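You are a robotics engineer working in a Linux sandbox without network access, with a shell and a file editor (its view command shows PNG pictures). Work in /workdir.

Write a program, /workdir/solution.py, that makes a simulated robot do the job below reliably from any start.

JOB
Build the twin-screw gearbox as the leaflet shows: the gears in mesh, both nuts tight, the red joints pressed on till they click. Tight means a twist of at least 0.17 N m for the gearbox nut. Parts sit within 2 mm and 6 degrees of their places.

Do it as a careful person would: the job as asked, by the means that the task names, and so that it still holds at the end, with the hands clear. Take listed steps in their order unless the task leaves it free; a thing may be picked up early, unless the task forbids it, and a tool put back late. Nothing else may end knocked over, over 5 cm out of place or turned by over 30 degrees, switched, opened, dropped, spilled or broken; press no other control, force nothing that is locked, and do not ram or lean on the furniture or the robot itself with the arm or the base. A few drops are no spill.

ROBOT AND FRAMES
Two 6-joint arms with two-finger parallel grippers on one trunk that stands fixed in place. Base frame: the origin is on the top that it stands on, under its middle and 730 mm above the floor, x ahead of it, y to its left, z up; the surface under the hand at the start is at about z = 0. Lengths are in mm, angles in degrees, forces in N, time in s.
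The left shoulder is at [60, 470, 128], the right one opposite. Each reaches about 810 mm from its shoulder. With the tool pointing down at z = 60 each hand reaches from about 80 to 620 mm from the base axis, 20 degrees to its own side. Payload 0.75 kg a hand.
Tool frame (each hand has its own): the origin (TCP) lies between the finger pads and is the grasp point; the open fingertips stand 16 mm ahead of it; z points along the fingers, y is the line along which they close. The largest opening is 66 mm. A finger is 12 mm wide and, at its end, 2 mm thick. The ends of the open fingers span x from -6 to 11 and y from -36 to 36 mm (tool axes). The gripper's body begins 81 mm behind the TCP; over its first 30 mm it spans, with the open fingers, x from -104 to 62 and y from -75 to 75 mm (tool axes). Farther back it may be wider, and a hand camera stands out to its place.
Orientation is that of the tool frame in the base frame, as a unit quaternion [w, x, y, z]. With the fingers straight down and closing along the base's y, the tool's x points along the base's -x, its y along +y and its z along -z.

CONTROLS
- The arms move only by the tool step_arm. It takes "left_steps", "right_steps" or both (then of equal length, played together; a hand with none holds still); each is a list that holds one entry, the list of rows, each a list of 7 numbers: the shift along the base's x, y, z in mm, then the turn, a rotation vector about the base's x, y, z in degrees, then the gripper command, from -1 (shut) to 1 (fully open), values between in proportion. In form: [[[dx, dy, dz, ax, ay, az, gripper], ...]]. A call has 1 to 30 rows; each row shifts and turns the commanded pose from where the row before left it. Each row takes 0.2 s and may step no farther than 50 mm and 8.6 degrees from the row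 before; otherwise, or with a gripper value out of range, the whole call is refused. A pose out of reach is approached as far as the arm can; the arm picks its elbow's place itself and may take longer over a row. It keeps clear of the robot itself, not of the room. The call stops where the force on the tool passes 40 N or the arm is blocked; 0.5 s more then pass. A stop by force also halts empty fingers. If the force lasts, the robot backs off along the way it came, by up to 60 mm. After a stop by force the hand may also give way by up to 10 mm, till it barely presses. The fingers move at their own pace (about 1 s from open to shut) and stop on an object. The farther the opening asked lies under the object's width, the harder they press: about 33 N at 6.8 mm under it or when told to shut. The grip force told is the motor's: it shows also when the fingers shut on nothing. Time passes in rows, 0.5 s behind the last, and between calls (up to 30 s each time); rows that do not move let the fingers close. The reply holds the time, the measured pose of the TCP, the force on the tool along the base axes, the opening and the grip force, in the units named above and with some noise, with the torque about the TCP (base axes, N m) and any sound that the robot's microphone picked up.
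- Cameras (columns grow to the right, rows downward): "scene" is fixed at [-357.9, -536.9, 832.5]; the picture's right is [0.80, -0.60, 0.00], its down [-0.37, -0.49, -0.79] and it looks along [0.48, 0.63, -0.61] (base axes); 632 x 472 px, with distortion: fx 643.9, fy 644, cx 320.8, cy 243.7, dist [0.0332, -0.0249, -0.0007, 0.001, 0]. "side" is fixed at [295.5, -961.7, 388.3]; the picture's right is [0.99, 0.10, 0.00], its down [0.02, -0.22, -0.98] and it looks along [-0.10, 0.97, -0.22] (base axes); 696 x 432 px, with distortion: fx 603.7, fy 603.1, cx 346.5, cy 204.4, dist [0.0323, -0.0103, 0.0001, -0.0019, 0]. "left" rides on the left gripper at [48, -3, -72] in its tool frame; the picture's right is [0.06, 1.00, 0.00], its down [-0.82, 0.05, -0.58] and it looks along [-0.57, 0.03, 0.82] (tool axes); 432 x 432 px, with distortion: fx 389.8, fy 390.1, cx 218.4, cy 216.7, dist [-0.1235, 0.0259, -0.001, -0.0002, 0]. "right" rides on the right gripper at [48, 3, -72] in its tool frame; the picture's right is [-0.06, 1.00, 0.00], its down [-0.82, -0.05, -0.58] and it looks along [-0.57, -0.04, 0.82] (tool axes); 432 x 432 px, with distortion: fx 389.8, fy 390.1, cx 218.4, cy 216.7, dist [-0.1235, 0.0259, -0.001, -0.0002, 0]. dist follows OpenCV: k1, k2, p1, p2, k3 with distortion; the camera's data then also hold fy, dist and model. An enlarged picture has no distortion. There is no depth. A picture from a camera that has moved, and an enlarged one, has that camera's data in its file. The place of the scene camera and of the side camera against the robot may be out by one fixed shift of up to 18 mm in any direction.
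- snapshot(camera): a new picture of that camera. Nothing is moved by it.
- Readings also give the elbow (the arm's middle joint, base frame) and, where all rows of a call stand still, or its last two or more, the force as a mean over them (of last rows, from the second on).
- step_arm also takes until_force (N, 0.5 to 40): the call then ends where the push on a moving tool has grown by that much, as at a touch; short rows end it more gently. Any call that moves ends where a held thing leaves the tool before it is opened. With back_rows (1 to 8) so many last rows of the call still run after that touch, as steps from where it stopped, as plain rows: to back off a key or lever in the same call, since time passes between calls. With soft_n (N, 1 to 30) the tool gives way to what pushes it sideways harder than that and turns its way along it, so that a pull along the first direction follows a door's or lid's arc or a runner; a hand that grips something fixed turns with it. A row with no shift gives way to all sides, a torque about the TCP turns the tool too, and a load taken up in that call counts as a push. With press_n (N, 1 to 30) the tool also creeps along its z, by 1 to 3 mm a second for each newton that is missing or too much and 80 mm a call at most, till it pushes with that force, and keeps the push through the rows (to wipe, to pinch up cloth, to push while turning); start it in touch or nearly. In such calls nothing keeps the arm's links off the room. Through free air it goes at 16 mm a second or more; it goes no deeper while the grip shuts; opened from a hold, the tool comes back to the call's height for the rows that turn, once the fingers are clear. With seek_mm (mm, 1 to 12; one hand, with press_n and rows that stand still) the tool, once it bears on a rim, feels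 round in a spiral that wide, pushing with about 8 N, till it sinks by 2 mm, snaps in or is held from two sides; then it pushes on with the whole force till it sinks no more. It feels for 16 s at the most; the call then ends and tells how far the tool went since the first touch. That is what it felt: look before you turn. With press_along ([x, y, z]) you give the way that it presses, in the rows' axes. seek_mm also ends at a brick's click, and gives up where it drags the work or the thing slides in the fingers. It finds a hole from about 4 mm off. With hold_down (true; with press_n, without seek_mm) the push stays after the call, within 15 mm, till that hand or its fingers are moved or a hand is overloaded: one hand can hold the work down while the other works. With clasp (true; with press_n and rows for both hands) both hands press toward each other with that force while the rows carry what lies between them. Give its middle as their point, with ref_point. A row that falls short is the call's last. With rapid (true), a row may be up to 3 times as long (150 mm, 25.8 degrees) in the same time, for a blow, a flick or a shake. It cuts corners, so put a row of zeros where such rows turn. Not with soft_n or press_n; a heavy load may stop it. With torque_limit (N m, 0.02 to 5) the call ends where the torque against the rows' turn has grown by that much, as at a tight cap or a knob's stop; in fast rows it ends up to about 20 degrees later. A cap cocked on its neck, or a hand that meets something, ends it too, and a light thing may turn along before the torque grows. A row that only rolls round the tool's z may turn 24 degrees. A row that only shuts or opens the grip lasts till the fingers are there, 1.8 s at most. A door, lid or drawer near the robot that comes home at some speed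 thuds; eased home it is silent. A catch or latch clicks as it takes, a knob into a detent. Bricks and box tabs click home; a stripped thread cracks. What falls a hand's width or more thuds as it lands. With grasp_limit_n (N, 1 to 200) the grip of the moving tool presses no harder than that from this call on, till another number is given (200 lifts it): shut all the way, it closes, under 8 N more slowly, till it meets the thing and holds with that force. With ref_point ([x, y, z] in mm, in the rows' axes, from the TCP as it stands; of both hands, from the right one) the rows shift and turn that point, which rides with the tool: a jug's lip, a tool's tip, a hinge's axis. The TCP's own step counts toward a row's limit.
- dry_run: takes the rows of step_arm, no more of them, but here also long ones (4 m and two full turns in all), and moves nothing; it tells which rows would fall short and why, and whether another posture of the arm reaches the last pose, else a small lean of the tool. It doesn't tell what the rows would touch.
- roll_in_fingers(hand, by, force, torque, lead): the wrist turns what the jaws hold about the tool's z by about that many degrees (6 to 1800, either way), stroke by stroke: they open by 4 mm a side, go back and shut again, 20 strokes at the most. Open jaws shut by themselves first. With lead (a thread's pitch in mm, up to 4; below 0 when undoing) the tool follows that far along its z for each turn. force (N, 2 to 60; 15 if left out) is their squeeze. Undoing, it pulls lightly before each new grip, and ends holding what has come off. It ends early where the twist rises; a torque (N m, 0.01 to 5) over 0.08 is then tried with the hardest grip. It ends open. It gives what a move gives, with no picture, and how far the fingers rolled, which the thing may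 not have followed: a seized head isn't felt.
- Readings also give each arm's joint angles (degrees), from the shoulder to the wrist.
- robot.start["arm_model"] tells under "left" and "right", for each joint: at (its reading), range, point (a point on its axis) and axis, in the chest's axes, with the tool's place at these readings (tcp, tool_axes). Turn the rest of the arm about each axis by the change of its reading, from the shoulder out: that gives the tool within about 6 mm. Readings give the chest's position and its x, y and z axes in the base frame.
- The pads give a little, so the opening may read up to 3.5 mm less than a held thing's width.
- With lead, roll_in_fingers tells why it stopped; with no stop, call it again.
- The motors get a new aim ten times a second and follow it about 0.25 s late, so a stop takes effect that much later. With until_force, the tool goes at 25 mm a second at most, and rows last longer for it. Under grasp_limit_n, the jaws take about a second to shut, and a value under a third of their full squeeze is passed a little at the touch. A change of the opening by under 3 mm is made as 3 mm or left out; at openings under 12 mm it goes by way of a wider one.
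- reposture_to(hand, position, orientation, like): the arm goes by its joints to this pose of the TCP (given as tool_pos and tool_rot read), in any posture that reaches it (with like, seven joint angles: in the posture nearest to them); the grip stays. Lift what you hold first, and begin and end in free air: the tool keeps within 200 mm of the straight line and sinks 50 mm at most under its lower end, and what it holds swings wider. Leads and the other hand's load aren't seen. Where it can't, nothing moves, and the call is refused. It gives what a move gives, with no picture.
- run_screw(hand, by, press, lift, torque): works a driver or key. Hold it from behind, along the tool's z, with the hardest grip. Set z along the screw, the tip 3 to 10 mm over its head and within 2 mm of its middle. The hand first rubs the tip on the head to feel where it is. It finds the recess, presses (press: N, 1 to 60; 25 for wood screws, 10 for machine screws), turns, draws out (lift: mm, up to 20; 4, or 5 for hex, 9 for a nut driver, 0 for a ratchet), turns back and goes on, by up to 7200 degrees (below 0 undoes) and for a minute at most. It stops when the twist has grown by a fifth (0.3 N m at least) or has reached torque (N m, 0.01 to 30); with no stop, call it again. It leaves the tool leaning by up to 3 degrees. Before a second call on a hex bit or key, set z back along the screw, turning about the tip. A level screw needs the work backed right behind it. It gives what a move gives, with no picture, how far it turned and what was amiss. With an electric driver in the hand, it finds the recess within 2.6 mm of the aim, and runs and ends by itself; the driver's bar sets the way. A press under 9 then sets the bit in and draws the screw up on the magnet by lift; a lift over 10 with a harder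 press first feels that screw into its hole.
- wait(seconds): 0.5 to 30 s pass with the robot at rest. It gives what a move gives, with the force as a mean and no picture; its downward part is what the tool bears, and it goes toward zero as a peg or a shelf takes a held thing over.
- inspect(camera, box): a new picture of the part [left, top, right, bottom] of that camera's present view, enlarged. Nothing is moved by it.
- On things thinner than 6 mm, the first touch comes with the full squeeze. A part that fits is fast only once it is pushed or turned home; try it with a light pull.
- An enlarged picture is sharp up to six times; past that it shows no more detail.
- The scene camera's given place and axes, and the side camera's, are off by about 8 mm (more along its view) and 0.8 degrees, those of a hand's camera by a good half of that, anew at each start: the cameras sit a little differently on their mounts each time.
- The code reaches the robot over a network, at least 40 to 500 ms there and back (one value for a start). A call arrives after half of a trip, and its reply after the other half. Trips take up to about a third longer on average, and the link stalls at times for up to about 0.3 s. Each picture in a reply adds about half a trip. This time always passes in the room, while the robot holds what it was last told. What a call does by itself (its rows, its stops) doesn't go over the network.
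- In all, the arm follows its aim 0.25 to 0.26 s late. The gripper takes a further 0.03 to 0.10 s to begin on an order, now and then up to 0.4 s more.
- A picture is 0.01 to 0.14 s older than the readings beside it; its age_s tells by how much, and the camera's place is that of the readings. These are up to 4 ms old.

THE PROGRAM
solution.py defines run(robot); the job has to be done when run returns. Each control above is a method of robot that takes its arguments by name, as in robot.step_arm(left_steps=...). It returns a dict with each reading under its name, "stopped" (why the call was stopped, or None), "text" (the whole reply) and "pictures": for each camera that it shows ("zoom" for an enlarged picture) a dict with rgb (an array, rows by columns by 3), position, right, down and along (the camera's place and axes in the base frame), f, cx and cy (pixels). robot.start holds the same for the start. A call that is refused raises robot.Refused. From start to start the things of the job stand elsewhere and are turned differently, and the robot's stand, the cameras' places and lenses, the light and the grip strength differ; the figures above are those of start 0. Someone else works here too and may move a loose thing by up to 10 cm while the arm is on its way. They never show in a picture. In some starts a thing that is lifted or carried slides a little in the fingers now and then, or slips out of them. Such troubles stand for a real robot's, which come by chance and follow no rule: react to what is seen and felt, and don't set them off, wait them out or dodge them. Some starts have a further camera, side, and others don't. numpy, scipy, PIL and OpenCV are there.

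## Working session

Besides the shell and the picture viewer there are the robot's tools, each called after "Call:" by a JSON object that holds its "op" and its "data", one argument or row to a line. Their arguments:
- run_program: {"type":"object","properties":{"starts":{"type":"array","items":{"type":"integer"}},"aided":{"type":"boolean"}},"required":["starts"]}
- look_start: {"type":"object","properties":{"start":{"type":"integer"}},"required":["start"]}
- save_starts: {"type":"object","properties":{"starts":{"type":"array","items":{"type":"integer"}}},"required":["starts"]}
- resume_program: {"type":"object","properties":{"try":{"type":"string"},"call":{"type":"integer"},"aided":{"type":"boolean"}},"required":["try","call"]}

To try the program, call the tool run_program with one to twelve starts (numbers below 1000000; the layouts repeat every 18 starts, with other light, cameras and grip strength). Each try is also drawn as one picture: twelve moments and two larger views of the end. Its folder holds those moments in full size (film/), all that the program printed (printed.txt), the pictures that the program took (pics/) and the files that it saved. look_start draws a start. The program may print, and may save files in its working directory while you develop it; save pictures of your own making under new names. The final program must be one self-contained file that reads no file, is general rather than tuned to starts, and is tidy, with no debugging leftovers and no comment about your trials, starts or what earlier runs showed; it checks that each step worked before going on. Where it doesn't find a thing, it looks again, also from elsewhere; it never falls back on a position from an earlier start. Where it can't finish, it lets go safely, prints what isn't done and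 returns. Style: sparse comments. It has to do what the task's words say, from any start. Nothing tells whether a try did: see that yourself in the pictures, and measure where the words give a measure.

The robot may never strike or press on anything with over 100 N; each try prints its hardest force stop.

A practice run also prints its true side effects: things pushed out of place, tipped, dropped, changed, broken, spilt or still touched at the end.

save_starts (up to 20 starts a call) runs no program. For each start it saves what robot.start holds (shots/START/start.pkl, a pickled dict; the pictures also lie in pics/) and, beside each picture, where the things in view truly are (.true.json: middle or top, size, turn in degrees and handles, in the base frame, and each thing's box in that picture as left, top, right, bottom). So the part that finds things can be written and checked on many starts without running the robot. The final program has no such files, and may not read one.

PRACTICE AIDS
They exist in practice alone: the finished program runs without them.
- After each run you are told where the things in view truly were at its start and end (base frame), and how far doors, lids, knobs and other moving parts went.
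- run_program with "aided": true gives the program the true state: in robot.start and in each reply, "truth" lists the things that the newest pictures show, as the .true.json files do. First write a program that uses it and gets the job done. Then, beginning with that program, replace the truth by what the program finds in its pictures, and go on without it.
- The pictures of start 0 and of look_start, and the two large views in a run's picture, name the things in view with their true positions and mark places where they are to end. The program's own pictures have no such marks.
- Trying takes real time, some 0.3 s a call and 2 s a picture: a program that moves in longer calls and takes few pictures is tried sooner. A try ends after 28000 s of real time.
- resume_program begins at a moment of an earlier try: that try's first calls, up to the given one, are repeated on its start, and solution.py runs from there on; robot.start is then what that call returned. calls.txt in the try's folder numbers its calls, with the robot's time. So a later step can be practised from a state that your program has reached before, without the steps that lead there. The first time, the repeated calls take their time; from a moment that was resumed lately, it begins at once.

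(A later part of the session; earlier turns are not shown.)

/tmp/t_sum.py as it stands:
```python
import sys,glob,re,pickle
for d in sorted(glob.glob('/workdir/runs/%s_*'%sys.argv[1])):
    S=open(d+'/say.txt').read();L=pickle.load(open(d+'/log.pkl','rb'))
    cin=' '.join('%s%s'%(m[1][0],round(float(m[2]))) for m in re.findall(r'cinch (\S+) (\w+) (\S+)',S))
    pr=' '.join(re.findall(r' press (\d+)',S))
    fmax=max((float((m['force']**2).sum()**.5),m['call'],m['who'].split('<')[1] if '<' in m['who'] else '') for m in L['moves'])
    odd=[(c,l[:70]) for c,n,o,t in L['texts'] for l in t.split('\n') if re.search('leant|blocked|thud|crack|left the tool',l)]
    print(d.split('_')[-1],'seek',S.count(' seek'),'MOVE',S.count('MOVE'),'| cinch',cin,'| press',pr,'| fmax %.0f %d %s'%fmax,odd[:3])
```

Call:
{"op": "run_program", "data": {
  "starts": [26,40,41,42,43,44,45,46,47,48,49,50]
}}

```text
start 26: the program ran to its end; ended at 1722 s after 854 calls; force stops 0; side effects: none; picture: runs/030_start26/film.png
truly, at the start (base frame, mm): bronze bush middle [339.0, -73.0, 8.0], turned -69.0 degrees; bronze bush middle [302.0, 404.0, 8.0], turned 53.0 degrees; bronze bush middle [81.0, 264.0, 8.0], turned 131.0 degrees; bronze bush middle [90.0, -83.0, 8.0], turned 74.0 degrees; large gear middle [-41.0, 254.0, 32.0], turned -174.0 degrees; small gear middle [258.0, 478.0, 6.0], turned -48.0 degrees; spacer sleeve middle [164.0, 175.0, 14.0], turned -3.0 degrees; large gear middle [174.0, 326.0, 27.0], turned -72.0 degrees; small gear middle [405.0, 380.0, 6.0], turned -146.0 degrees; spacer sleeve middle [237.0, 433.0, 14.0], turned 98.0 degrees; bearing bar middle [324.0, 220.0, 17.0], turned -95.0 degrees; gearbox nut middle [127.0, 109.0,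 7.0], turned 65.0 degrees; drive joint middle [197.0, -117.0, 8.0], turned -168.0 degrees; gearbox nut middle [95.0, -9.0, 7.0], turned 56.0 degrees; drive joint middle [372.0, -19.0, 8.0], turned 145.0 degrees; pump nut middle [220.0, -295.0, 96.0], turned -90.0 degrees
truly, at the end (base frame, mm): bronze bush middle [240.0, 67.0, 110.0], turned -21.0 degrees; bronze bush middle [240.0, 68.0, 75.0], turned 147.0 degrees; bronze bush middle [240.0, 152.0, 75.0], turned 159.0 degrees; bronze bush middle [240.0, 152.0, 110.0], turned 3.0 degrees; large gear middle [240.0, 152.0, 100.0], turned -122.0 degrees; small gear middle [240.0, 120.0, 88.0], turned -114.0 degrees; spacer sleeve middle [240.0, 26.0, 88.0], turned -166.0 degrees; large gear middle [240.0, 68.0, 100.0], turned 20.0 degrees; small gear middle [240.0, 100.0, 88.0], turned -8.0 degrees; spacer sleeve middle [240.0, 194.0, 88.0], turned -6.0 degrees; bearing bar middle [241.0, 110.0, 106.0], turned -90.0 degrees; gearbox nut middle [240.0, 26.0, 116.0], turned -155.0 degrees; drive joint middle [240.0, 152.0, 135.0], turned -159.0 degrees; gearbox nut middle [240.0, 194.0, 116.0], turned -39.0 degrees; drive joint middle [240.0, 68.0, 135.0], turned 45.0 degrees; pump nut middle [220.0, -295.0, 96.0], turned -90.0 degrees
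Trying again: the bush does not show in the fingers.
Trying again: the bush slid in the fingers.
calls 854 clock 1722.4 cpu 122

start 40: the program ran to its end; ended at 1490 s after 751 calls; force stops 0; side effects: none; picture: runs/030_start40/film.png
truly, at the start (base frame, mm): bronze bush middle [208.0, 46.0, 8.0], turned -175.0 degrees; bronze bush middle [425.0, -39.0, 8.0], turned 142.0 degrees; bronze bush middle [466.0, -79.0, 8.0], turned -163.0 degrees; bronze bush middle [410.0, 130.0, 8.0], turned 33.0 degrees; large gear middle [522.0, 373.0, 32.0], turned -153.0 degrees; small gear middle [187.0, 170.0, 6.0], turned -147.0 degrees; spacer sleeve middle [207.0, 113.0, 14.0], turned -50.0 degrees; large gear middle [259.0, 312.0, 32.0], turned -177.0 degrees; small gear middle [278.0, 80.0, 6.0], turned 15.0 degrees; spacer sleeve middle [425.0, 16.0, 14.0], turned 123.0 degrees; bearing bar middle [465.0, 88.0, 17.0], turned -90.0 degrees; gearbox nut middle [320.0, -119.0, 7.0], turned -103.0 degrees; drive joint middle [118.0, -4.0, 8.0], turned -53.0 degrees; gearbox nut middle [252.0, -12.0, 7.0], turned 24.0 degrees; drive joint middle [177.0, 2.0, 8.0], turned 5.0 degrees; pump nut middle [320.0, -255.0, 96.0], turned -90.0 degrees
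truly, at the end (base frame, mm): bronze bush middle [340.0, 102.0, 75.0], turned -155.0 degrees; bronze bush middle [340.0, 19.0, 110.0], turned 109.0 degrees; bronze bush middle [340.0, 103.0, 110.0], turned 58.0 degrees; bronze bush middle [340.0, 18.0, 75.0], turned 60.0 degrees; large gear middle [340.0, 102.0, 100.0], turned 71.0 degrees; small gear middle [340.0, 50.0, 88.0], turned 103.0 degrees; spacer sleeve middle [340.0, 144.0, 88.0], turned -6.0 degrees; large gear middle [340.0, 19.0, 100.0], turned 0.0 degrees; small gear middle [340.0, 71.0, 88.0], turned -65.0 degrees; spacer sleeve middle [340.0, -24.0, 88.0], turned 138.0 degrees; bearing bar middle [340.0, 61.0, 106.0], turned -90.0 degrees; gearbox nut middle [340.0, -24.0, 116.0], turned 179.0 degrees; drive joint middle [340.0, 19.0, 135.0], turned -91.0 degrees; gearbox nut middle [340.0, 144.0, 116.0], turned 57.0 degrees; drive joint middle [340.0, 103.0, 135.0], turned 57.0 degrees; pump nut middle [320.0, -345.0, 96.0], turned -90.0 degrees
Trying again: the large gear slid in the fingers.
calls 751 clock 1489.6 cpu 102

start 41: the program ran to its end; ended at 1532 s after 773 calls; force stops 0; side effects: none; picture: runs/030_start41/film.png
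truly, at the start (base frame, mm): bronze bush middle [267.0, 154.0, 8.0], turned -108.0 degrees; bronze bush middle [401.0, 208.0, 8.0], turned 173.0 degrees; bronze bush middle [321.0, -184.0, 8.0], turned -14.0 degrees; bronze bush middle [421.0, 4.0, 8.0], turned -21.0 degrees; large gear middle [317.0, 432.0, 32.0], turned -134.0 degrees; small gear middle [253.0, 15.0, 6.0], turned 66.0 degrees; spacer sleeve middle [221.0, 182.0, 14.0], turned 15.0 degrees; large gear middle [114.0, 346.0, 32.0], turned -60.0 degrees; small gear middle [217.0, 250.0, 6.0], turned -127.0 degrees; spacer sleeve middle [547.0, 376.0, 14.0], turned -70.0 degrees; bearing bar middle [461.0, 143.0, 17.0], turned -84.0 degrees; gearbox nut middle [222.0, -130.0, 7.0], turned -135.0 degrees; drive joint middle [199.0, -82.0, 8.0], turned 139.0 degrees; gearbox nut middle [434.0, -59.0, 7.0], turned -177.0 degrees; drive joint middle [274.0, 109.0, 8.0], turned -124.0 degrees; pump nut middle [320.0, -255.0, 96.0], turned -90.0 degrees
truly, at the end (base frame, mm): bronze bush middle [340.0, 18.0, 75.0], turned -34.0 degrees; bronze bush middle [340.0, 102.0, 75.0], turned 169.0 degrees; bronze bush middle [340.0, 103.0, 110.0], turned -101.0 degrees; bronze bush middle [340.0, 19.0, 110.0], turned -156.0 degrees; large gear middle [341.0, 102.0, 100.0], turned -135.0 degrees; small gear middle [340.0, 70.0, 88.0], turned 117.0 degrees; spacer sleeve middle [340.0, -24.0, 88.0], turned -90.0 degrees; large gear middle [340.0, 18.0, 100.0], turned 77.0 degrees; small gear middle [340.0, 50.0, 88.0], turned -53.0 degrees; spacer sleeve middle [340.0, 144.0, 88.0], turned 110.0 degrees; bearing bar middle [341.0, 61.0, 106.0], turned -90.0 degrees; gearbox nut middle [340.0, -24.0, 116.0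], turned 129.0 degrees; drive joint middle [341.0, 102.0, 136.0], turned -120.0 degrees; gearbox nut middle [340.0, 144.0, 116.0], turned -65.0 degrees; drive joint middle [340.0, 19.0, 135.0], turned 165.0 degrees; pump nut middle [320.0, -345.0, 96.0], turned -90.0 degrees
calls 773 clock 1531.7 cpu 95

start 42: the program ran to its end; ended at 1464 s after 721 calls; force stops 0; side effects: none; picture: runs/030_start42/film.png
truly, at the start (base frame, mm): bronze bush middle [266.0, 21.0, 8.0], turned -7.0 degrees; bronze bush middle [430.0, 175.0, 8.0], turned 118.0 degrees; bronze bush middle [346.0, -122.0, 8.0], turned -77.0 degrees; bronze bush middle [312.0, -87.0, 8.0], turned -3.0 degrees; large gear middle [369.0, 379.0, 27.0], turned 111.0 degrees; small gear middle [262.0, 151.0, 6.0], turned 71.0 degrees; spacer sleeve middle [211.0, 148.0, 14.0], turned -178.0 degrees; large gear middle [89.0, 247.0, 32.0], turned 3.0 degrees; small gear middle [432.0, 216.0, 6.0], turned 103.0 degrees; spacer sleeve middle [457.0, 269.0, 14.0], turned -111.0 degrees; bearing bar middle [459.0, 48.0, 17.0], turned -83.0 degrees; gearbox nut middle [271.0, -159.0, 7.0], turned 12.0 degrees; drive joint middle [479.0, -130.0, 8.0], turned 27.0 degrees; gearbox nut middle [231.0, 203.0, 7.0], turned 37.0 degrees; drive joint middle [198.0, 44.0, 8.0], turned 56.0 degrees; pump nut middle [320.0, -255.0, 96.0], turned -90.0 degrees
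truly, at the end (base frame, mm): bronze bush middle [340.0, 102.0, 75.0], turned 67.0 degrees; bronze bush middle [340.0, 18.0, 75.0], turned 131.0 degrees; bronze bush middle [340.0, 102.0, 110.0], turned -34.0 degrees; bronze bush middle [340.0, 18.0, 110.0], turned 38.0 degrees; large gear middle [340.0, 18.0, 100.0], turned 128.0 degrees; small gear middle [340.0, 50.0, 88.0], turned -51.0 degrees; spacer sleeve middle [341.0, -24.0, 88.0], turned -45.0 degrees; large gear middle [340.0, 102.0, 100.0], turned -70.0 degrees; small gear middle [340.0, 70.0, 88.0], turned 140.0 degrees; spacer sleeve middle [340.0, 144.0, 88.0], turned -82.0 degrees; bearing bar middle [340.0, 60.0, 106.0], turned -90.0 degrees; gearbox nut middle [340.0, -24.0, 116.0], turned -49.0 degrees; drive joint middle [340.0, 102.0, 135.0], turned -146.0 degrees; gearbox nut middle [340.0, 144.0, 116.0], turned -25.0 degrees; drive joint middle [340.0, 18.0, 136.0], turned 105.0 degrees; pump nut middle [320.0, -345.0, 96.0], turned -90.0 degrees
calls 721 clock 1464.0 cpu 111

start 43: the program ran to its end; ended at 1838 s after 788 calls; force stops 0; side effects: none; picture: runs/030_start43/film.png
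truly, at the start (base frame, mm): bronze bush middle [450.0, -72.0, 8.0], turned -165.0 degrees; bronze bush middle [400.0, 243.0, 8.0], turned 70.0 degrees; bronze bush middle [248.0, 56.0, 8.0], turned -107.0 degrees; bronze bush middle [201.0, 31.0, 8.0], turned 89.0 degrees; large gear middle [489.0, 213.0, 32.0], turned 76.0 degrees; small gear middle [337.0, 412.0, 6.0], turned 179.0 degrees; spacer sleeve middle [506.0, 330.0, 14.0], turned 155.0 degrees; large gear middle [408.0, 303.0, 32.0], turned 71.0 degrees; small gear middle [258.0, 157.0, 6.0], turned 105.0 degrees; spacer sleeve middle [429.0, 368.0, 14.0], turned 155.0 degrees; bearing bar middle [465.0, 54.0, 17.0], turned -91.0 degrees; gearbox nut middle [138.0, 53.0, 7.0], turned 83.0 degrees; drive joint middle [225.0, 230.0, 8.0], turned 126.0 degrees; gearbox nut middle [405.0, 36.0, 7.0], turned 117.0 degrees; drive joint middle [486.0, -134.0, 8.0], turned 65.0 degrees; gear holder middle [340.0, 285.0, 10.0], turned -90.0 degrees
truly, at the end (base frame, mm): bronze bush middle [340.0, 102.0, 110.0], turned -168.0 degrees; bronze bush middle [340.0, 18.0, 75.0], turned -140.0 degrees; bronze bush middle [340.0, 102.0, 75.0], turned -168.0 degrees; bronze bush middle [340.0, 17.0, 110.0], turned 166.0 degrees; large gear middle [340.0, 102.0, 100.0], turned 46.0 degrees; small gear middle [340.0, 70.0, 88.0], turned 12.0 degrees; spacer sleeve middle [340.0, -24.0, 88.0], turned -142.0 degrees; large gear middle [340.0, 17.0, 100.0], turned 78.0 degrees; small gear middle [340.0, 49.0, 88.0], turned -25.0 degrees; spacer sleeve middle [340.0, 144.0, 88.0], turned 142.0 degrees; bearing bar middle [340.0, 59.0, 106.0], turned -90.0 degrees; gearbox nut middle [340.0, 144.0, 116.0], turned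 145.0 degrees; drive joint middle [340.0, 17.0, 135.0], turned -143.0 degrees; gearbox nut middle [340.0, -24.0, 116.0], turned -162.0 degrees; drive joint middle [340.0, 102.0, 135.0], turned -76.0 degrees; pump nut middle [320.0, -345.0, 96.0], turned -90.0 degrees
calls 788 clock 1837.7 cpu 110

start 44: the program ran to its end; ended at 1406 s after 697 calls; force stops 0; side effects: none; picture: runs/030_start44/film.png
truly, at the start (base frame, mm): bronze bush middle [339.0, -73.0, 8.0], turned -69.0 degrees; bronze bush middle [302.0, 404.0, 8.0], turned 53.0 degrees; bronze bush middle [81.0, 264.0, 8.0], turned 131.0 degrees; bronze bush middle [90.0, -83.0, 8.0], turned 74.0 degrees; large gear middle [-41.0, 254.0, 32.0], turned -174.0 degrees; small gear middle [258.0, 478.0, 6.0], turned -48.0 degrees; spacer sleeve middle [164.0, 175.0, 14.0], turned -3.0 degrees; large gear middle [174.0, 326.0, 27.0], turned -72.0 degrees; small gear middle [405.0, 380.0, 6.0], turned -146.0 degrees; spacer sleeve middle [237.0, 433.0, 14.0], turned 98.0 degrees; bearing bar middle [324.0, 220.0, 17.0], turned -95.0 degrees; gearbox nut middle [127.0, 109.0, 7.0], turned 65.0 degrees; drive joint middle [197.0, -117.0, 8.0], turned -168.0 degrees; gearbox nut middle [95.0, -9.0, 7.0], turned 56.0 degrees; drive joint middle [372.0, -19.0, 8.0], turned 145.0 degrees; pump nut middle [220.0, -205.0, 96.0], turned -90.0 degrees
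truly, at the end (base frame, mm): bronze bush middle [240.0, 67.0, 110.0], turned -28.0 degrees; bronze bush middle [240.0, 68.0, 75.0], turned 172.0 degrees; bronze bush middle [240.0, 152.0, 75.0], turned 177.0 degrees; bronze bush middle [240.0, 151.0, 110.0], turned -1.0 degrees; large gear middle [240.0, 152.0, 100.0], turned -136.0 degrees; small gear middle [240.0, 121.0, 88.0], turned -90.0 degrees; spacer sleeve middle [240.0, 26.0, 88.0], turned -167.0 degrees; large gear middle [240.0, 68.0, 100.0], turned 28.0 degrees; small gear middle [240.0, 100.0, 88.0], turned 25.0 degrees; spacer sleeve middle [240.0, 193.0, 88.0], turned 55.0 degrees; bearing bar middle [241.0, 110.0, 106.0], turned -90.0 degrees; gearbox nut middle [240.0, 26.0, 116.0], turned -157.0 degrees; drive joint middle [240.0, 152.0, 135.0], turned -161.0 degrees; gearbox nut middle [240.0, 194.0, 116.0], turned -37.0 degrees; drive joint middle [240.0, 68.0, 135.0], turned 89.0 degrees; pump nut middle [220.0, -295.0, 96.0], turned -90.0 degrees
Trying again: the large gear is not where it was.
calls 697 clock 1406.1 cpu 105

start 45: the program ran to its end; ended at 1535 s after 746 calls; force stops 0; side effects: none; picture: runs/030_start45/film.png
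truly, at the start (base frame, mm): bronze bush middle [466.0, 225.0, 8.0], turned -170.0 degrees; bronze bush middle [389.0, -106.0, 8.0], turned 33.0 degrees; bronze bush middle [187.0, 293.0, 8.0], turned 3.0 degrees; bronze bush middle [166.0, 95.0, 8.0], turned -20.0 degrees; large gear middle [353.0, 438.0, 32.0], turned 104.0 degrees; small gear middle [413.0, 232.0, 6.0], turned -46.0 degrees; spacer sleeve middle [222.0, 240.0, 14.0], turned 121.0 degrees; large gear middle [238.0, 160.0, 32.0], turned -108.0 degrees; small gear middle [150.0, 333.0, 6.0], turned -144.0 degrees; spacer sleeve middle [471.0, 354.0, 14.0], turned -98.0 degrees; bearing bar middle [472.0, 76.0, 17.0], turned -82.0 degrees; gearbox nut middle [424.0, -205.0, 7.0], turned -148.0 degrees; drive joint middle [404.0, 56.0, 8.0], turned 13.0 degrees; gearbox nut middle [395.0, 122.0, 7.0], turned -178.0 degrees; drive joint middle [255.0, -163.0, 8.0], turned 125.0 degrees; pump nut middle [320.0, -345.0, 96.0], turned -90.0 degrees
truly, at the end (base frame, mm): bronze bush middle [340.0, 18.0, 110.0], turned -155.0 degrees; bronze bush middle [341.0, 102.0, 110.0], turned -56.0 degrees; bronze bush middle [340.0, 18.0, 75.0], turned 77.0 degrees; bronze bush middle [340.0, 102.0, 75.0], turned -66.0 degrees; large gear middle [340.0, 102.0, 100.0], turned 32.0 degrees; small gear middle [340.0, 70.0, 88.0], turned -116.0 degrees; spacer sleeve middle [340.0, -24.0, 88.0], turned -29.0 degrees; large gear middle [340.0, 18.0, 100.0], turned 52.0 degrees; small gear middle [340.0, 50.0, 88.0], turned 27.0 degrees; spacer sleeve middle [340.0, 144.0, 88.0], turned 98.0 degrees; bearing bar middle [341.0, 60.0, 106.0], turned -90.0 degrees; gearbox nut middle [340.0, -24.0, 116.0],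 turned -99.0 degrees; drive joint middle [340.0, 18.0, 135.0], turned -177.0 degrees; gearbox nut middle [340.0, 144.0, 116.0], turned -74.0 degrees; drive joint middle [340.0, 102.0, 136.0], turned -120.0 degrees; pump nut middle [320.0, -345.0, 96.0], turned -90.0 degrees
calls 746 clock 1534.9 cpu 98

start 46: the program ran to its end; ended at 1587 s after 775 calls; force stops 0; side effects: none; picture: runs/030_start46/film.png
truly, at the start (base frame, mm): bronze bush middle [420.0, -54.0, 8.0], turned 131.0 degrees; bronze bush middle [88.0, 174.0, 8.0], turned 174.0 degrees; bronze bush middle [242.0, -77.0, 8.0], turned 153.0 degrees; bronze bush middle [390.0, 189.0, 8.0], turned -51.0 degrees; large gear middle [313.0, 414.0, 32.0], turned 49.0 degrees; small gear middle [473.0, 336.0, 6.0], turned 13.0 degrees; spacer sleeve middle [444.0, 222.0, 14.0], turned -40.0 degrees; large gear middle [321.0, 191.0, 27.0], turned -156.0 degrees; small gear middle [429.0, 285.0, 6.0], turned 165.0 degrees; spacer sleeve middle [498.0, 232.0, 14.0], turned -22.0 degrees; bearing bar middle [462.0, 93.0, 17.0], turned -102.0 degrees; gearbox nut middle [177.0, 107.0, 7.0], turned -11.0 degrees; drive joint middle [415.0, -150.0, 8.0], turned 111.0 degrees; gearbox nut middle [147.0, -8.0, 7.0], turned -142.0 degrees; drive joint middle [236.0, 145.0, 8.0], turned 36.0 degrees; pump nut middle [320.0, -255.0, 96.0], turned -90.0 degrees
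truly, at the end (base frame, mm): bronze bush middle [340.0, 102.0, 110.0], turned -51.0 degrees; bronze bush middle [340.0, 102.0, 75.0], turned -80.0 degrees; bronze bush middle [340.0, 18.0, 110.0], turned 24.0 degrees; bronze bush middle [340.0, 18.0, 75.0], turned -26.0 degrees; large gear middle [340.0, 102.0, 100.0], turned 58.0 degrees; small gear middle [340.0, 71.0, 88.0], turned 12.0 degrees; spacer sleeve middle [340.0, -24.0, 88.0], turned 65.0 degrees; large gear middle [340.0, 18.0, 100.0], turned -26.0 degrees; small gear middle [340.0, 50.0, 88.0], turned -24.0 degrees; spacer sleeve middle [340.0, 144.0, 88.0], turned -171.0 degrees; bearing bar middle [340.0, 61.0, 106.0], turned -90.0 degrees; gearbox nut middle [340.0, 144.0, 116.0], turned -135.0 degrees; drive joint middle [340.0, 102.0, 135.0], turned -173.0 degrees; gearbox nut middle [340.0, -24.0, 116.0], turned -72.0 degrees; drive joint middle [340.0, 18.0, 135.0], turned -81.0 degrees; pump nut middle [320.0, -345.0, 96.0], turned -90.0 degrees
Trying again: the bush is not where it was.
calls 775 clock 1586.5 cpu 106

start 47: the program ran to its end; ended at 1579 s after 740 calls; force stops 0; side effects: none; picture: runs/030_start47/film.png
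truly, at the start (base frame, mm): bronze bush middle [111.0, 97.0, 8.0], turned -121.0 degrees; bronze bush middle [450.0, -93.0, 8.0], turned 99.0 degrees; bronze bush middle [263.0, -14.0, 8.0], turned 5.0 degrees; bronze bush middle [231.0, -72.0, 8.0], turned -62.0 degrees; large gear middle [237.0, 162.0, 32.0], turned -122.0 degrees; small gear middle [418.0, 207.0, 6.0], turned 3.0 degrees; spacer sleeve middle [145.0, 230.0, 14.0], turned 98.0 degrees; large gear middle [412.0, 352.0, 32.0], turned -34.0 degrees; small gear middle [218.0, -9.0, 6.0], turned 62.0 degrees; spacer sleeve middle [230.0, 240.0, 14.0], turned 83.0 degrees; bearing bar middle [453.0, 72.0, 17.0], turned -98.0 degrees; gearbox nut middle [247.0, 59.0, 7.0], turned 167.0 degrees; drive joint middle [305.0, 183.0, 8.0], turned -146.0 degrees; gearbox nut middle [424.0, -183.0, 7.0], turned -79.0 degrees; pump nut middle [320.0, -345.0, 96.0], turned -90.0 degrees; clamp bar middle [320.0, -300.0, 86.0], turned -90.0 degrees
truly, at the end (base frame, mm): bronze bush middle [340.0, 18.0, 75.0], turned 11.0 degrees; bronze bush middle [340.0, 102.0, 110.0], turned 28.0 degrees; bronze bush middle [340.0, 102.0, 75.0], turned -103.0 degrees; bronze bush middle [340.0, 18.0, 110.0], turned 164.0 degrees; large gear middle [340.0, 19.0, 100.0], turned -91.0 degrees; small gear middle [340.0, 50.0, 88.0], turned 129.0 degrees; spacer sleeve middle [340.0, 144.0, 88.0], turned 127.0 degrees; large gear middle [340.0, 102.0, 100.0], turned -148.0 degrees; small gear middle [340.0, 70.0, 88.0], turned 114.0 degrees; spacer sleeve middle [340.0, -24.0, 88.0], turned 129.0 degrees; bearing bar middle [340.0, 60.0, 106.0], turned -90.0 degrees; gearbox nut middle [340.0, 144.0, 116.0], turned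 -149.0 degrees; drive joint middle [340.0, 19.0, 135.0], turned 172.0 degrees; gearbox nut middle [340.0, -24.0, 116.0], turned -99.0 degrees; drive joint middle [340.0, 102.0, 135.0], turned -117.0 degrees; pump nut middle [320.0, -345.0, 96.0], turned -90.0 degrees
Trying again: the fingers missed the nut.
calls 740 clock 1578.8 cpu 93

start 48: the program ran to its end; ended at 1584 s after 813 calls; force stops 0; side effects: none; picture: runs/030_start48/film.png
truly, at the start (base frame, mm): bronze bush middle [167.0, 292.0, 8.0], turned 69.0 degrees; bronze bush middle [430.0, 324.0, 8.0], turned -122.0 degrees; bronze bush middle [243.0, 171.0, 8.0], turned 167.0 degrees; bronze bush middle [480.0, 9.0, 8.0], turned -106.0 degrees; large gear middle [64.0, 156.0, 32.0], turned -63.0 degrees; small gear middle [509.0, 413.0, 6.0], turned 160.0 degrees; spacer sleeve middle [149.0, 101.0, 14.0], turned 101.0 degrees; large gear middle [352.0, -103.0, 32.0], turned 67.0 degrees; small gear middle [406.0, 231.0, 6.0], turned 24.0 degrees; spacer sleeve middle [272.0, 77.0, 14.0], turned 108.0 degrees; bearing bar middle [434.0, 84.0, 17.0], turned -88.0 degrees; gearbox nut middle [156.0, -79.0, 7.0], turned 67.0 degrees; drive joint middle [445.0, -78.0, 8.0], turned -119.0 degrees; gearbox nut middle [452.0, -141.0, 7.0], turned 67.0 degrees; drive joint middle [183.0, 143.0, 8.0], turned 13.0 degrees; pump nut middle [320.0, -255.0, 96.0], turned -90.0 degrees
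truly, at the end (base frame, mm): bronze bush middle [340.0, 102.0, 75.0], turned 85.0 degrees; bronze bush middle [340.0, 18.0, 110.0], turned 56.0 degrees; bronze bush middle [340.0, 18.0, 75.0], turned -104.0 degrees; bronze bush middle [340.0, 102.0, 110.0], turned 136.0 degrees; large gear middle [340.0, 18.0, 100.0], turned 103.0 degrees; small gear middle [340.0, 71.0, 88.0], turned -13.0 degrees; spacer sleeve middle [340.0, 144.0, 88.0], turned 42.0 degrees; large gear middle [340.0, 102.0, 100.0], turned 161.0 degrees; small gear middle [340.0, 50.0, 88.0], turned 152.0 degrees; spacer sleeve middle [340.0, -24.0, 88.0], turned 168.0 degrees; bearing bar middle [340.0, 60.0, 106.0], turned -90.0 degrees; gearbox nut middle [340.0, -24.0, 116.0], turned 108.0 degrees; drive joint middle [340.0, 102.0, 135.0], turned -76.0 degrees; gearbox nut middle [340.0, 144.0, 116.0], turned 95.0 degrees; drive joint middle [340.0, 18.0, 135.0], turned 154.0 degrees; pump nut middle [320.0, -345.0, 96.0], turned -90.0 degrees
Trying again: the bush is not where it was.
calls 813 clock 1584.4 cpu 105

start 49: the program ran to its end; ended at 1422 s after 736 calls; force stops 0; side effects: none; picture: runs/030_start49/film.png
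truly, at the start (base frame, mm): bronze bush middle [485.0, 401.0, 8.0], turned -20.0 degrees; bronze bush middle [504.0, 113.0, 8.0], turned 158.0 degrees; bronze bush middle [134.0, 45.0, 8.0], turned -125.0 degrees; bronze bush middle [410.0, -96.0, 8.0], turned -168.0 degrees; large gear middle [146.0, 135.0, 32.0], turned 62.0 degrees; small gear middle [383.0, 230.0, 6.0], turned -144.0 degrees; spacer sleeve middle [221.0, 265.0, 14.0], turned -50.0 degrees; large gear middle [363.0, 482.0, 32.0], turned 17.0 degrees; small gear middle [212.0, 141.0, 6.0], turned 163.0 degrees; spacer sleeve middle [170.0, 210.0, 14.0], turned 130.0 degrees; bearing bar middle [453.0, 203.0, 17.0], turned -93.0 degrees; gearbox nut middle [249.0, 62.0, 7.0], turned 30.0 degrees; drive joint middle [434.0, 56.0, 8.0], turned -29.0 degrees; gearbox nut middle [449.0, -159.0, 7.0], turned -93.0 degrees; drive joint middle [509.0, 58.0, 8.0], turned 90.0 degrees; pump nut middle [320.0, -295.0, 96.0], turned -90.0 degrees
truly, at the end (base frame, mm): bronze bush middle [340.0, 152.0, 75.0], turned -34.0 degrees; bronze bush middle [340.0, 68.0, 110.0], turned 123.0 degrees; bronze bush middle [340.0, 68.0, 75.0], turned -34.0 degrees; bronze bush middle [340.0, 151.0, 110.0], turned -78.0 degrees; large gear middle [340.0, 68.0, 100.0], turned -141.0 degrees; small gear middle [340.0, 120.0, 88.0], turned 37.0 degrees; spacer sleeve middle [340.0, 26.0, 88.0], turned 23.0 degrees; large gear middle [340.0, 152.0, 100.0], turned -45.0 degrees; small gear middle [340.0, 100.0, 88.0], turned -101.0 degrees; spacer sleeve middle [340.0, 194.0, 88.0], turned 173.0 degrees; bearing bar middle [340.0, 109.0, 106.0], turned -90.0 degrees; gearbox nut middle [340.0, 26.0, 116.0], turned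 -172.0 degrees; drive joint middle [340.0, 68.0, 135.0], turned 104.0 degrees; gearbox nut middle [340.0, 194.0, 116.0], turned -100.0 degrees; drive joint middle [340.0, 152.0, 135.0], turned -84.0 degrees; pump nut middle [320.0, -295.0, 96.0], turned -90.0 degrees
calls 736 clock 1421.5 cpu 91

start 50: the program ran to its end; ended at 1652 s after 752 calls; force stops 0; side effects: none; picture: runs/030_start50/film.png
truly, at the start (base frame, mm): bronze bush middle [92.0, -75.0, 8.0], turned -12.0 degrees; bronze bush middle [508.0, 201.0, 8.0], turned -121.0 degrees; bronze bush middle [405.0, 67.0, 8.0], turned 75.0 degrees; bronze bush middle [311.0, -174.0, 8.0], turned -127.0 degrees; large gear middle [488.0, 345.0, 32.0], turned -27.0 degrees; small gear middle [425.0, 212.0, 6.0], turned -147.0 degrees; spacer sleeve middle [76.0, 182.0, 14.0], turned -117.0 degrees; large gear middle [142.0, 252.0, 32.0], turned 171.0 degrees; small gear middle [252.0, 361.0, 6.0], turned -34.0 degrees; spacer sleeve middle [286.0, 424.0, 14.0], turned 157.0 degrees; bearing bar middle [477.0, -24.0, 17.0], turned -83.0 degrees; gearbox nut middle [260.0, 13.0, 7.0], turned 11.0 degrees; drive joint middle [259.0, 121.0, 8.0], turned 3.0 degrees; gearbox nut middle [285.0, 68.0, 7.0], turned -35.0 degrees; drive joint middle [195.0, 55.0, 8.0], turned 138.0 degrees; pump nut middle [320.0, -345.0, 96.0], turned -90.0 degrees
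truly, at the end (base frame, mm): bronze bush middle [340.0, 18.0, 110.0], turned 154.0 degrees; bronze bush middle [340.0, 102.0, 75.0], turned 75.0 degrees; bronze bush middle [341.0, 102.0, 110.0], turned -12.0 degrees; large gear middle [340.0, 102.0, 100.0], turned -161.0 degrees; small gear middle [340.0, 70.0, 88.0], turned -142.0 degrees; spacer sleeve middle [340.0, -24.0, 88.0], turned -71.0 degrees; large gear middle [340.0, 18.0, 100.0], turned -103.0 degrees; small gear middle [340.0, 49.0, 88.0], turned 77.0 degrees; spacer sleeve middle [340.0, 144.0, 88.0], turned 158.0 degrees; bearing bar middle [340.0, 60.0, 106.0], turned -90.0 degrees; gearbox nut middle [340.0, -24.0, 116.0], turned 58.0 degrees; drive joint middle [340.0, 18.0, 135.0], turned 155.0 degrees; gearbox nut middle [340.0, 144.0, 116.0], turned 6.0 degrees; drive joint middle [341.0, 102.0, 135.0], turned 91.0 degrees; pump nut middle [320.0, -345.0, 96.0], turned -90.0 degrees; clamp bar middle [320.0, -300.0, 86.0], turned -90.0 degrees
Trying again: the bush is not where it was.
calls 752 clock 1651.9 cpu 98
```

```bash
cd /workdir; cp -r src old/src_030; python3 /tmp/t_sum.py 030; grep -h -B7 -A6 "FAILED" runs/030_start26/say.txt | cut -c1-150 | head -50; echo; grep -h -B5 -A4 "FAILED" runs/030_start47/say.txt | cut -c1-150; for s in 26 40 41 42 43 44 45 46 47 48 49 50; do grep -A8 "\] bar " runs/030_start$s/say.txt | grep base | head -2 | cut -c1-80 | tr '\n' '|'; echo; done
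```

```text
start26 seek 12 MOVE 2 | cinch F43 T8 T6 F43 T37 T15 | press 10 10 | fmax 18 619 move_to []
start40 seek 2 MOVE 2 | cinch T22 T24 T41 F43 T2 | press 10 10 | fmax 21 217 travel []
start41 seek 1 MOVE 3 | cinch T35 T33 F44 F44 T7 T7 | press 10 18 10 | fmax 21 728  []
start42 seek 1 MOVE 2 | cinch T24 T6 T14 T13 | press 10 10 18 | fmax 20 559 move_to []
start43 seek 5 MOVE 4 | cinch T25 T4 T19 T19 | press 10 10 | fmax 21 715  []
start44 seek 4 MOVE 1 | cinch F44 T9 T6 T34 T33 | press 10 10 | fmax 20 652 travel []
start45 seek 1 MOVE 3 | cinch F43 T34 T14 F43 F43 T16 T16 | press 10 18 10 | fmax 21 699  []
start46 seek 2 MOVE 3 | cinch F44 T6 T5 F43 T7 T2 | press 10 10 | fmax 21 572 travel []
start47 seek 3 MOVE 2 | cinch T27 T30 T19 T17 | press 10 10 | fmax 21 216 travel []
start48 seek 3 MOVE 4 | cinch F43 T8 T5 F43 T3 T1 | press 10 10 | fmax 18 671 move_to []
start49 seek 2 MOVE 3 | cinch T15 F43 T15 T20 T24 | press 10 18 10 | fmax 20 693  []
start50 seek 4 MOVE 3 | cinch T13 T13 T23 T3 | press 10 10 18 | fmax 21 289 travel []
[627]   seat 9 [ 0.04  0.02  4.46  0.18 -0.03 -0.03] [ 0.1 -0.9 17.5] 15.7
[629]    ! step_arm stopped in row 1 (right hand): the force on the tool changed by as much as was asked; the commanded pose now lies on the row's lin
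[629]   touch stopped in row 1 (right hand): the force on the tool changed by as much as was asked; the commanded pose now lies on the row's line, as 
[629]   seek2 [-3.52 -7.48  4.49 -1.26  0.67 -1.06] [-1.9 -2.   0.7]
[630]   hold [ 8.03 -1.03 -0.87  3.95 12.5  -1.22]
[630]   base 0.31 288 [-2.09  0.15 -2.54 -0.07 -0.15  0.04]
[630]   seen [ -3.22 -16.12   4.74 -13.74  -3.6   -0.14]
[633] FAILED the bush does not show in the fingers
[635]  put down at [370.  50.   0.] [0. 0. 1.] 3.91
[639]  down [ 1.87  1.05 -1.    0.04 -0.33  0.12] [ -6.6 -10.6   4.1]
[646] bush [385.34  52.64   0.  ] [-0.93  0.    0.37] left direct 17.31 1.96 lean -45.0 [ 60.63  30.93  82.92 -21.97  55.05  74.17]
[648]  pick 0.78 [-0.3   0.17  0.31  0.03 -0.06  0.19]
[651]  at [ 1.   -0.56  0.18 -0.04  0.07 -0.3 ]
[654]  hold [ 0.66  0.23 -0.86 -0.37 -0.75 -0.48] 15.7
--
[665]   touch stopped in row 2 (left hand): the force on the tool changed by as much as was asked; the commanded pose now lies on the row's line, as f
[665]   seek [ 1.63 -2.47 28.75 -1.66 -0.37  0.85] [ 0.8 -0.4  2.1]
[666]   hold [-0.8   0.06 -1.66 -0.22 -8.48 -0.29]
[666]   base 0.86 163 [-0.02  0.05  0.28  0.03  0.06  0.02]
[666]   seen [ 2.02 -1.16 29.37  6.72 -0.16  1.  ]
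[668]   hold [ 0.02  0.01 -0.   -0.02  0.02 -0.03]
[668]   base 0.63 214 [ 0.14 -0.19  0.18  0.06  0.04  0.07]
[668] FAILED the bush slid in the fingers
[670]  put down at [386.25  63.5    8.5 ] [0.5  0.87 0.  ] 12.45
[675]  down [ 0.28 -3.68  1.18 -0.44 -0.03  0.1 ] [1.6 0.5 6.9]
[682] bush [390.42  65.66   0.  ] [0.5  0.86 0.01] left MOVE 24.28 3.72 lean -45.0 [  34.47   36.38   82.38   51.17   65.87 -105.64]
[684]  pick 0.83 [ 0.92  0.11  0.58 -0.26  0.15  0.07]
[686]  at [-0.76  0.12  0.    0.09  0.37 -0.01]
[689]  hold [-0.08  0.14 -0.55 -0.33 -0.25  0.1 ] 15.7

[332]   grip [ 1.95 -1.58  3.07  0.21  0.24 -0.3 ] 23.1 33.0
[334]   rolled 4.38 154.91 [ 1.98 -0.96  7.93] [-3.6 -7.5 -6.3] 0.03 23.1
[341]   grip [ 2.1  -1.66  0.06 -0.16 -0.22 -0.2 ] 23.1 33.3
[343]   rolled 3.52 154.62 [ 1.86 -1.03  3.66] [-0.8 -0.8  2.2] 0.03 22.8
[350]   grip [ 2.85 -1.03  0.67  0.38 -0.31 -0.24] 23.1 33.1
[350] FAILED the fingers missed the nut
[356]   base 0.55 1096 [-0.19  0.97  0.58 -0.19 -0.18  0.06]
[356]   measured 6.1 0.82 [ 0.11 -0.49  3.6   0.09  0.13 -4.85]
[359]   base 0.56 1071 [-0.51  0.9   0.98 -0.16 -0.36 -0.01]
[359]   measured 6.1 0.8 [ 0.47 -0.4   3.17  0.05  0.3  -4.73]
[282]   base 0.6 163 [ 0.41 -0.13  0.25 -0.01 -0.03  0.  ]|[284]   base 0.86 63 [-0.29 -0.01  0.05  0.    0.02  0.03]|
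[290]   base 0.58 215 [ 0.17 -0.29 -0.23  0.1   0.04 -0.11]|[292]   base 0.87 139 [ 0.48 -0.01  0.56  0.02  0.1   0.12]|
[284]   base 0.48 211 [ 0.12  0.09  0.42 -0.14 -0.01 -0.  ]|[286]   base 0.66 104 [ 0.39  0.   -0.18  0.    0.08  0.06]|
[273]   base 0.51 165 [ 0.17 -0.19 -0.18  0.04 -0.01  0.03]|[275]   base 0.77 36 [ 0.37 -0.   -0.07  0.01 -0.03  0.07]|
[275]   base 0.52 150 [ 0.04 -0.13  0.16 -0.04  0.04 -0.04]|[277]   base 0.66 58 [ 0.06 -0.   -0.    0.    0.03  0.01]|
[271]   base 0.59 174 [ 0.21  0.32 -0.04  0.04 -0.01  0.06]|[273]   base 0.93 64 [ 0.1   0.    0.41 -0.01 -0.01  0.02]|
[274]   base 0.59 184 [-0.11  0.24  0.46 -0.04 -0.05 -0.05]|[276]   base 0.78 100 [ 0.   -0.   -0.85  0.01 -0.09  0.03]|
[268]   base 0.61 181 [ 0.13 -0.02  0.26 -0.04  0.05  0.09]|[270]   base 0.94 94 [-0.1  -0.    0.1   0.01 -0.04  0.05]|
[269]   base 0.53 187 [ 0.31 -0.23 -0.15  0.05  0.01 -0.03]|[271]   base 0.73 62 [ 0.31  0.   -0.16  0.   -0.02  0.05]|
[302]   base 0.54 192 [-0.1   0.03  0.49 -0.09  0.06 -0.13]|[304]   base 0.78 58 [ 0.12  0.03 -0.05  0.01 -0.02  0.03]|
[264]   base 0.58 173 [ 0.23  0.03 -0.02 -0.03  0.07  0.  ]|[266]   base 0.93 70 [-0.08  0.09 -0.09  0.01 -0.04  0.01]|
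[291]   base 0.52 104 [0.02 0.26 0.35 0.03 0.01 0.12]|[293]   base 0.95 56 [-0.24 -0.    0.03 -0.   -0.   -0.  ]|
```

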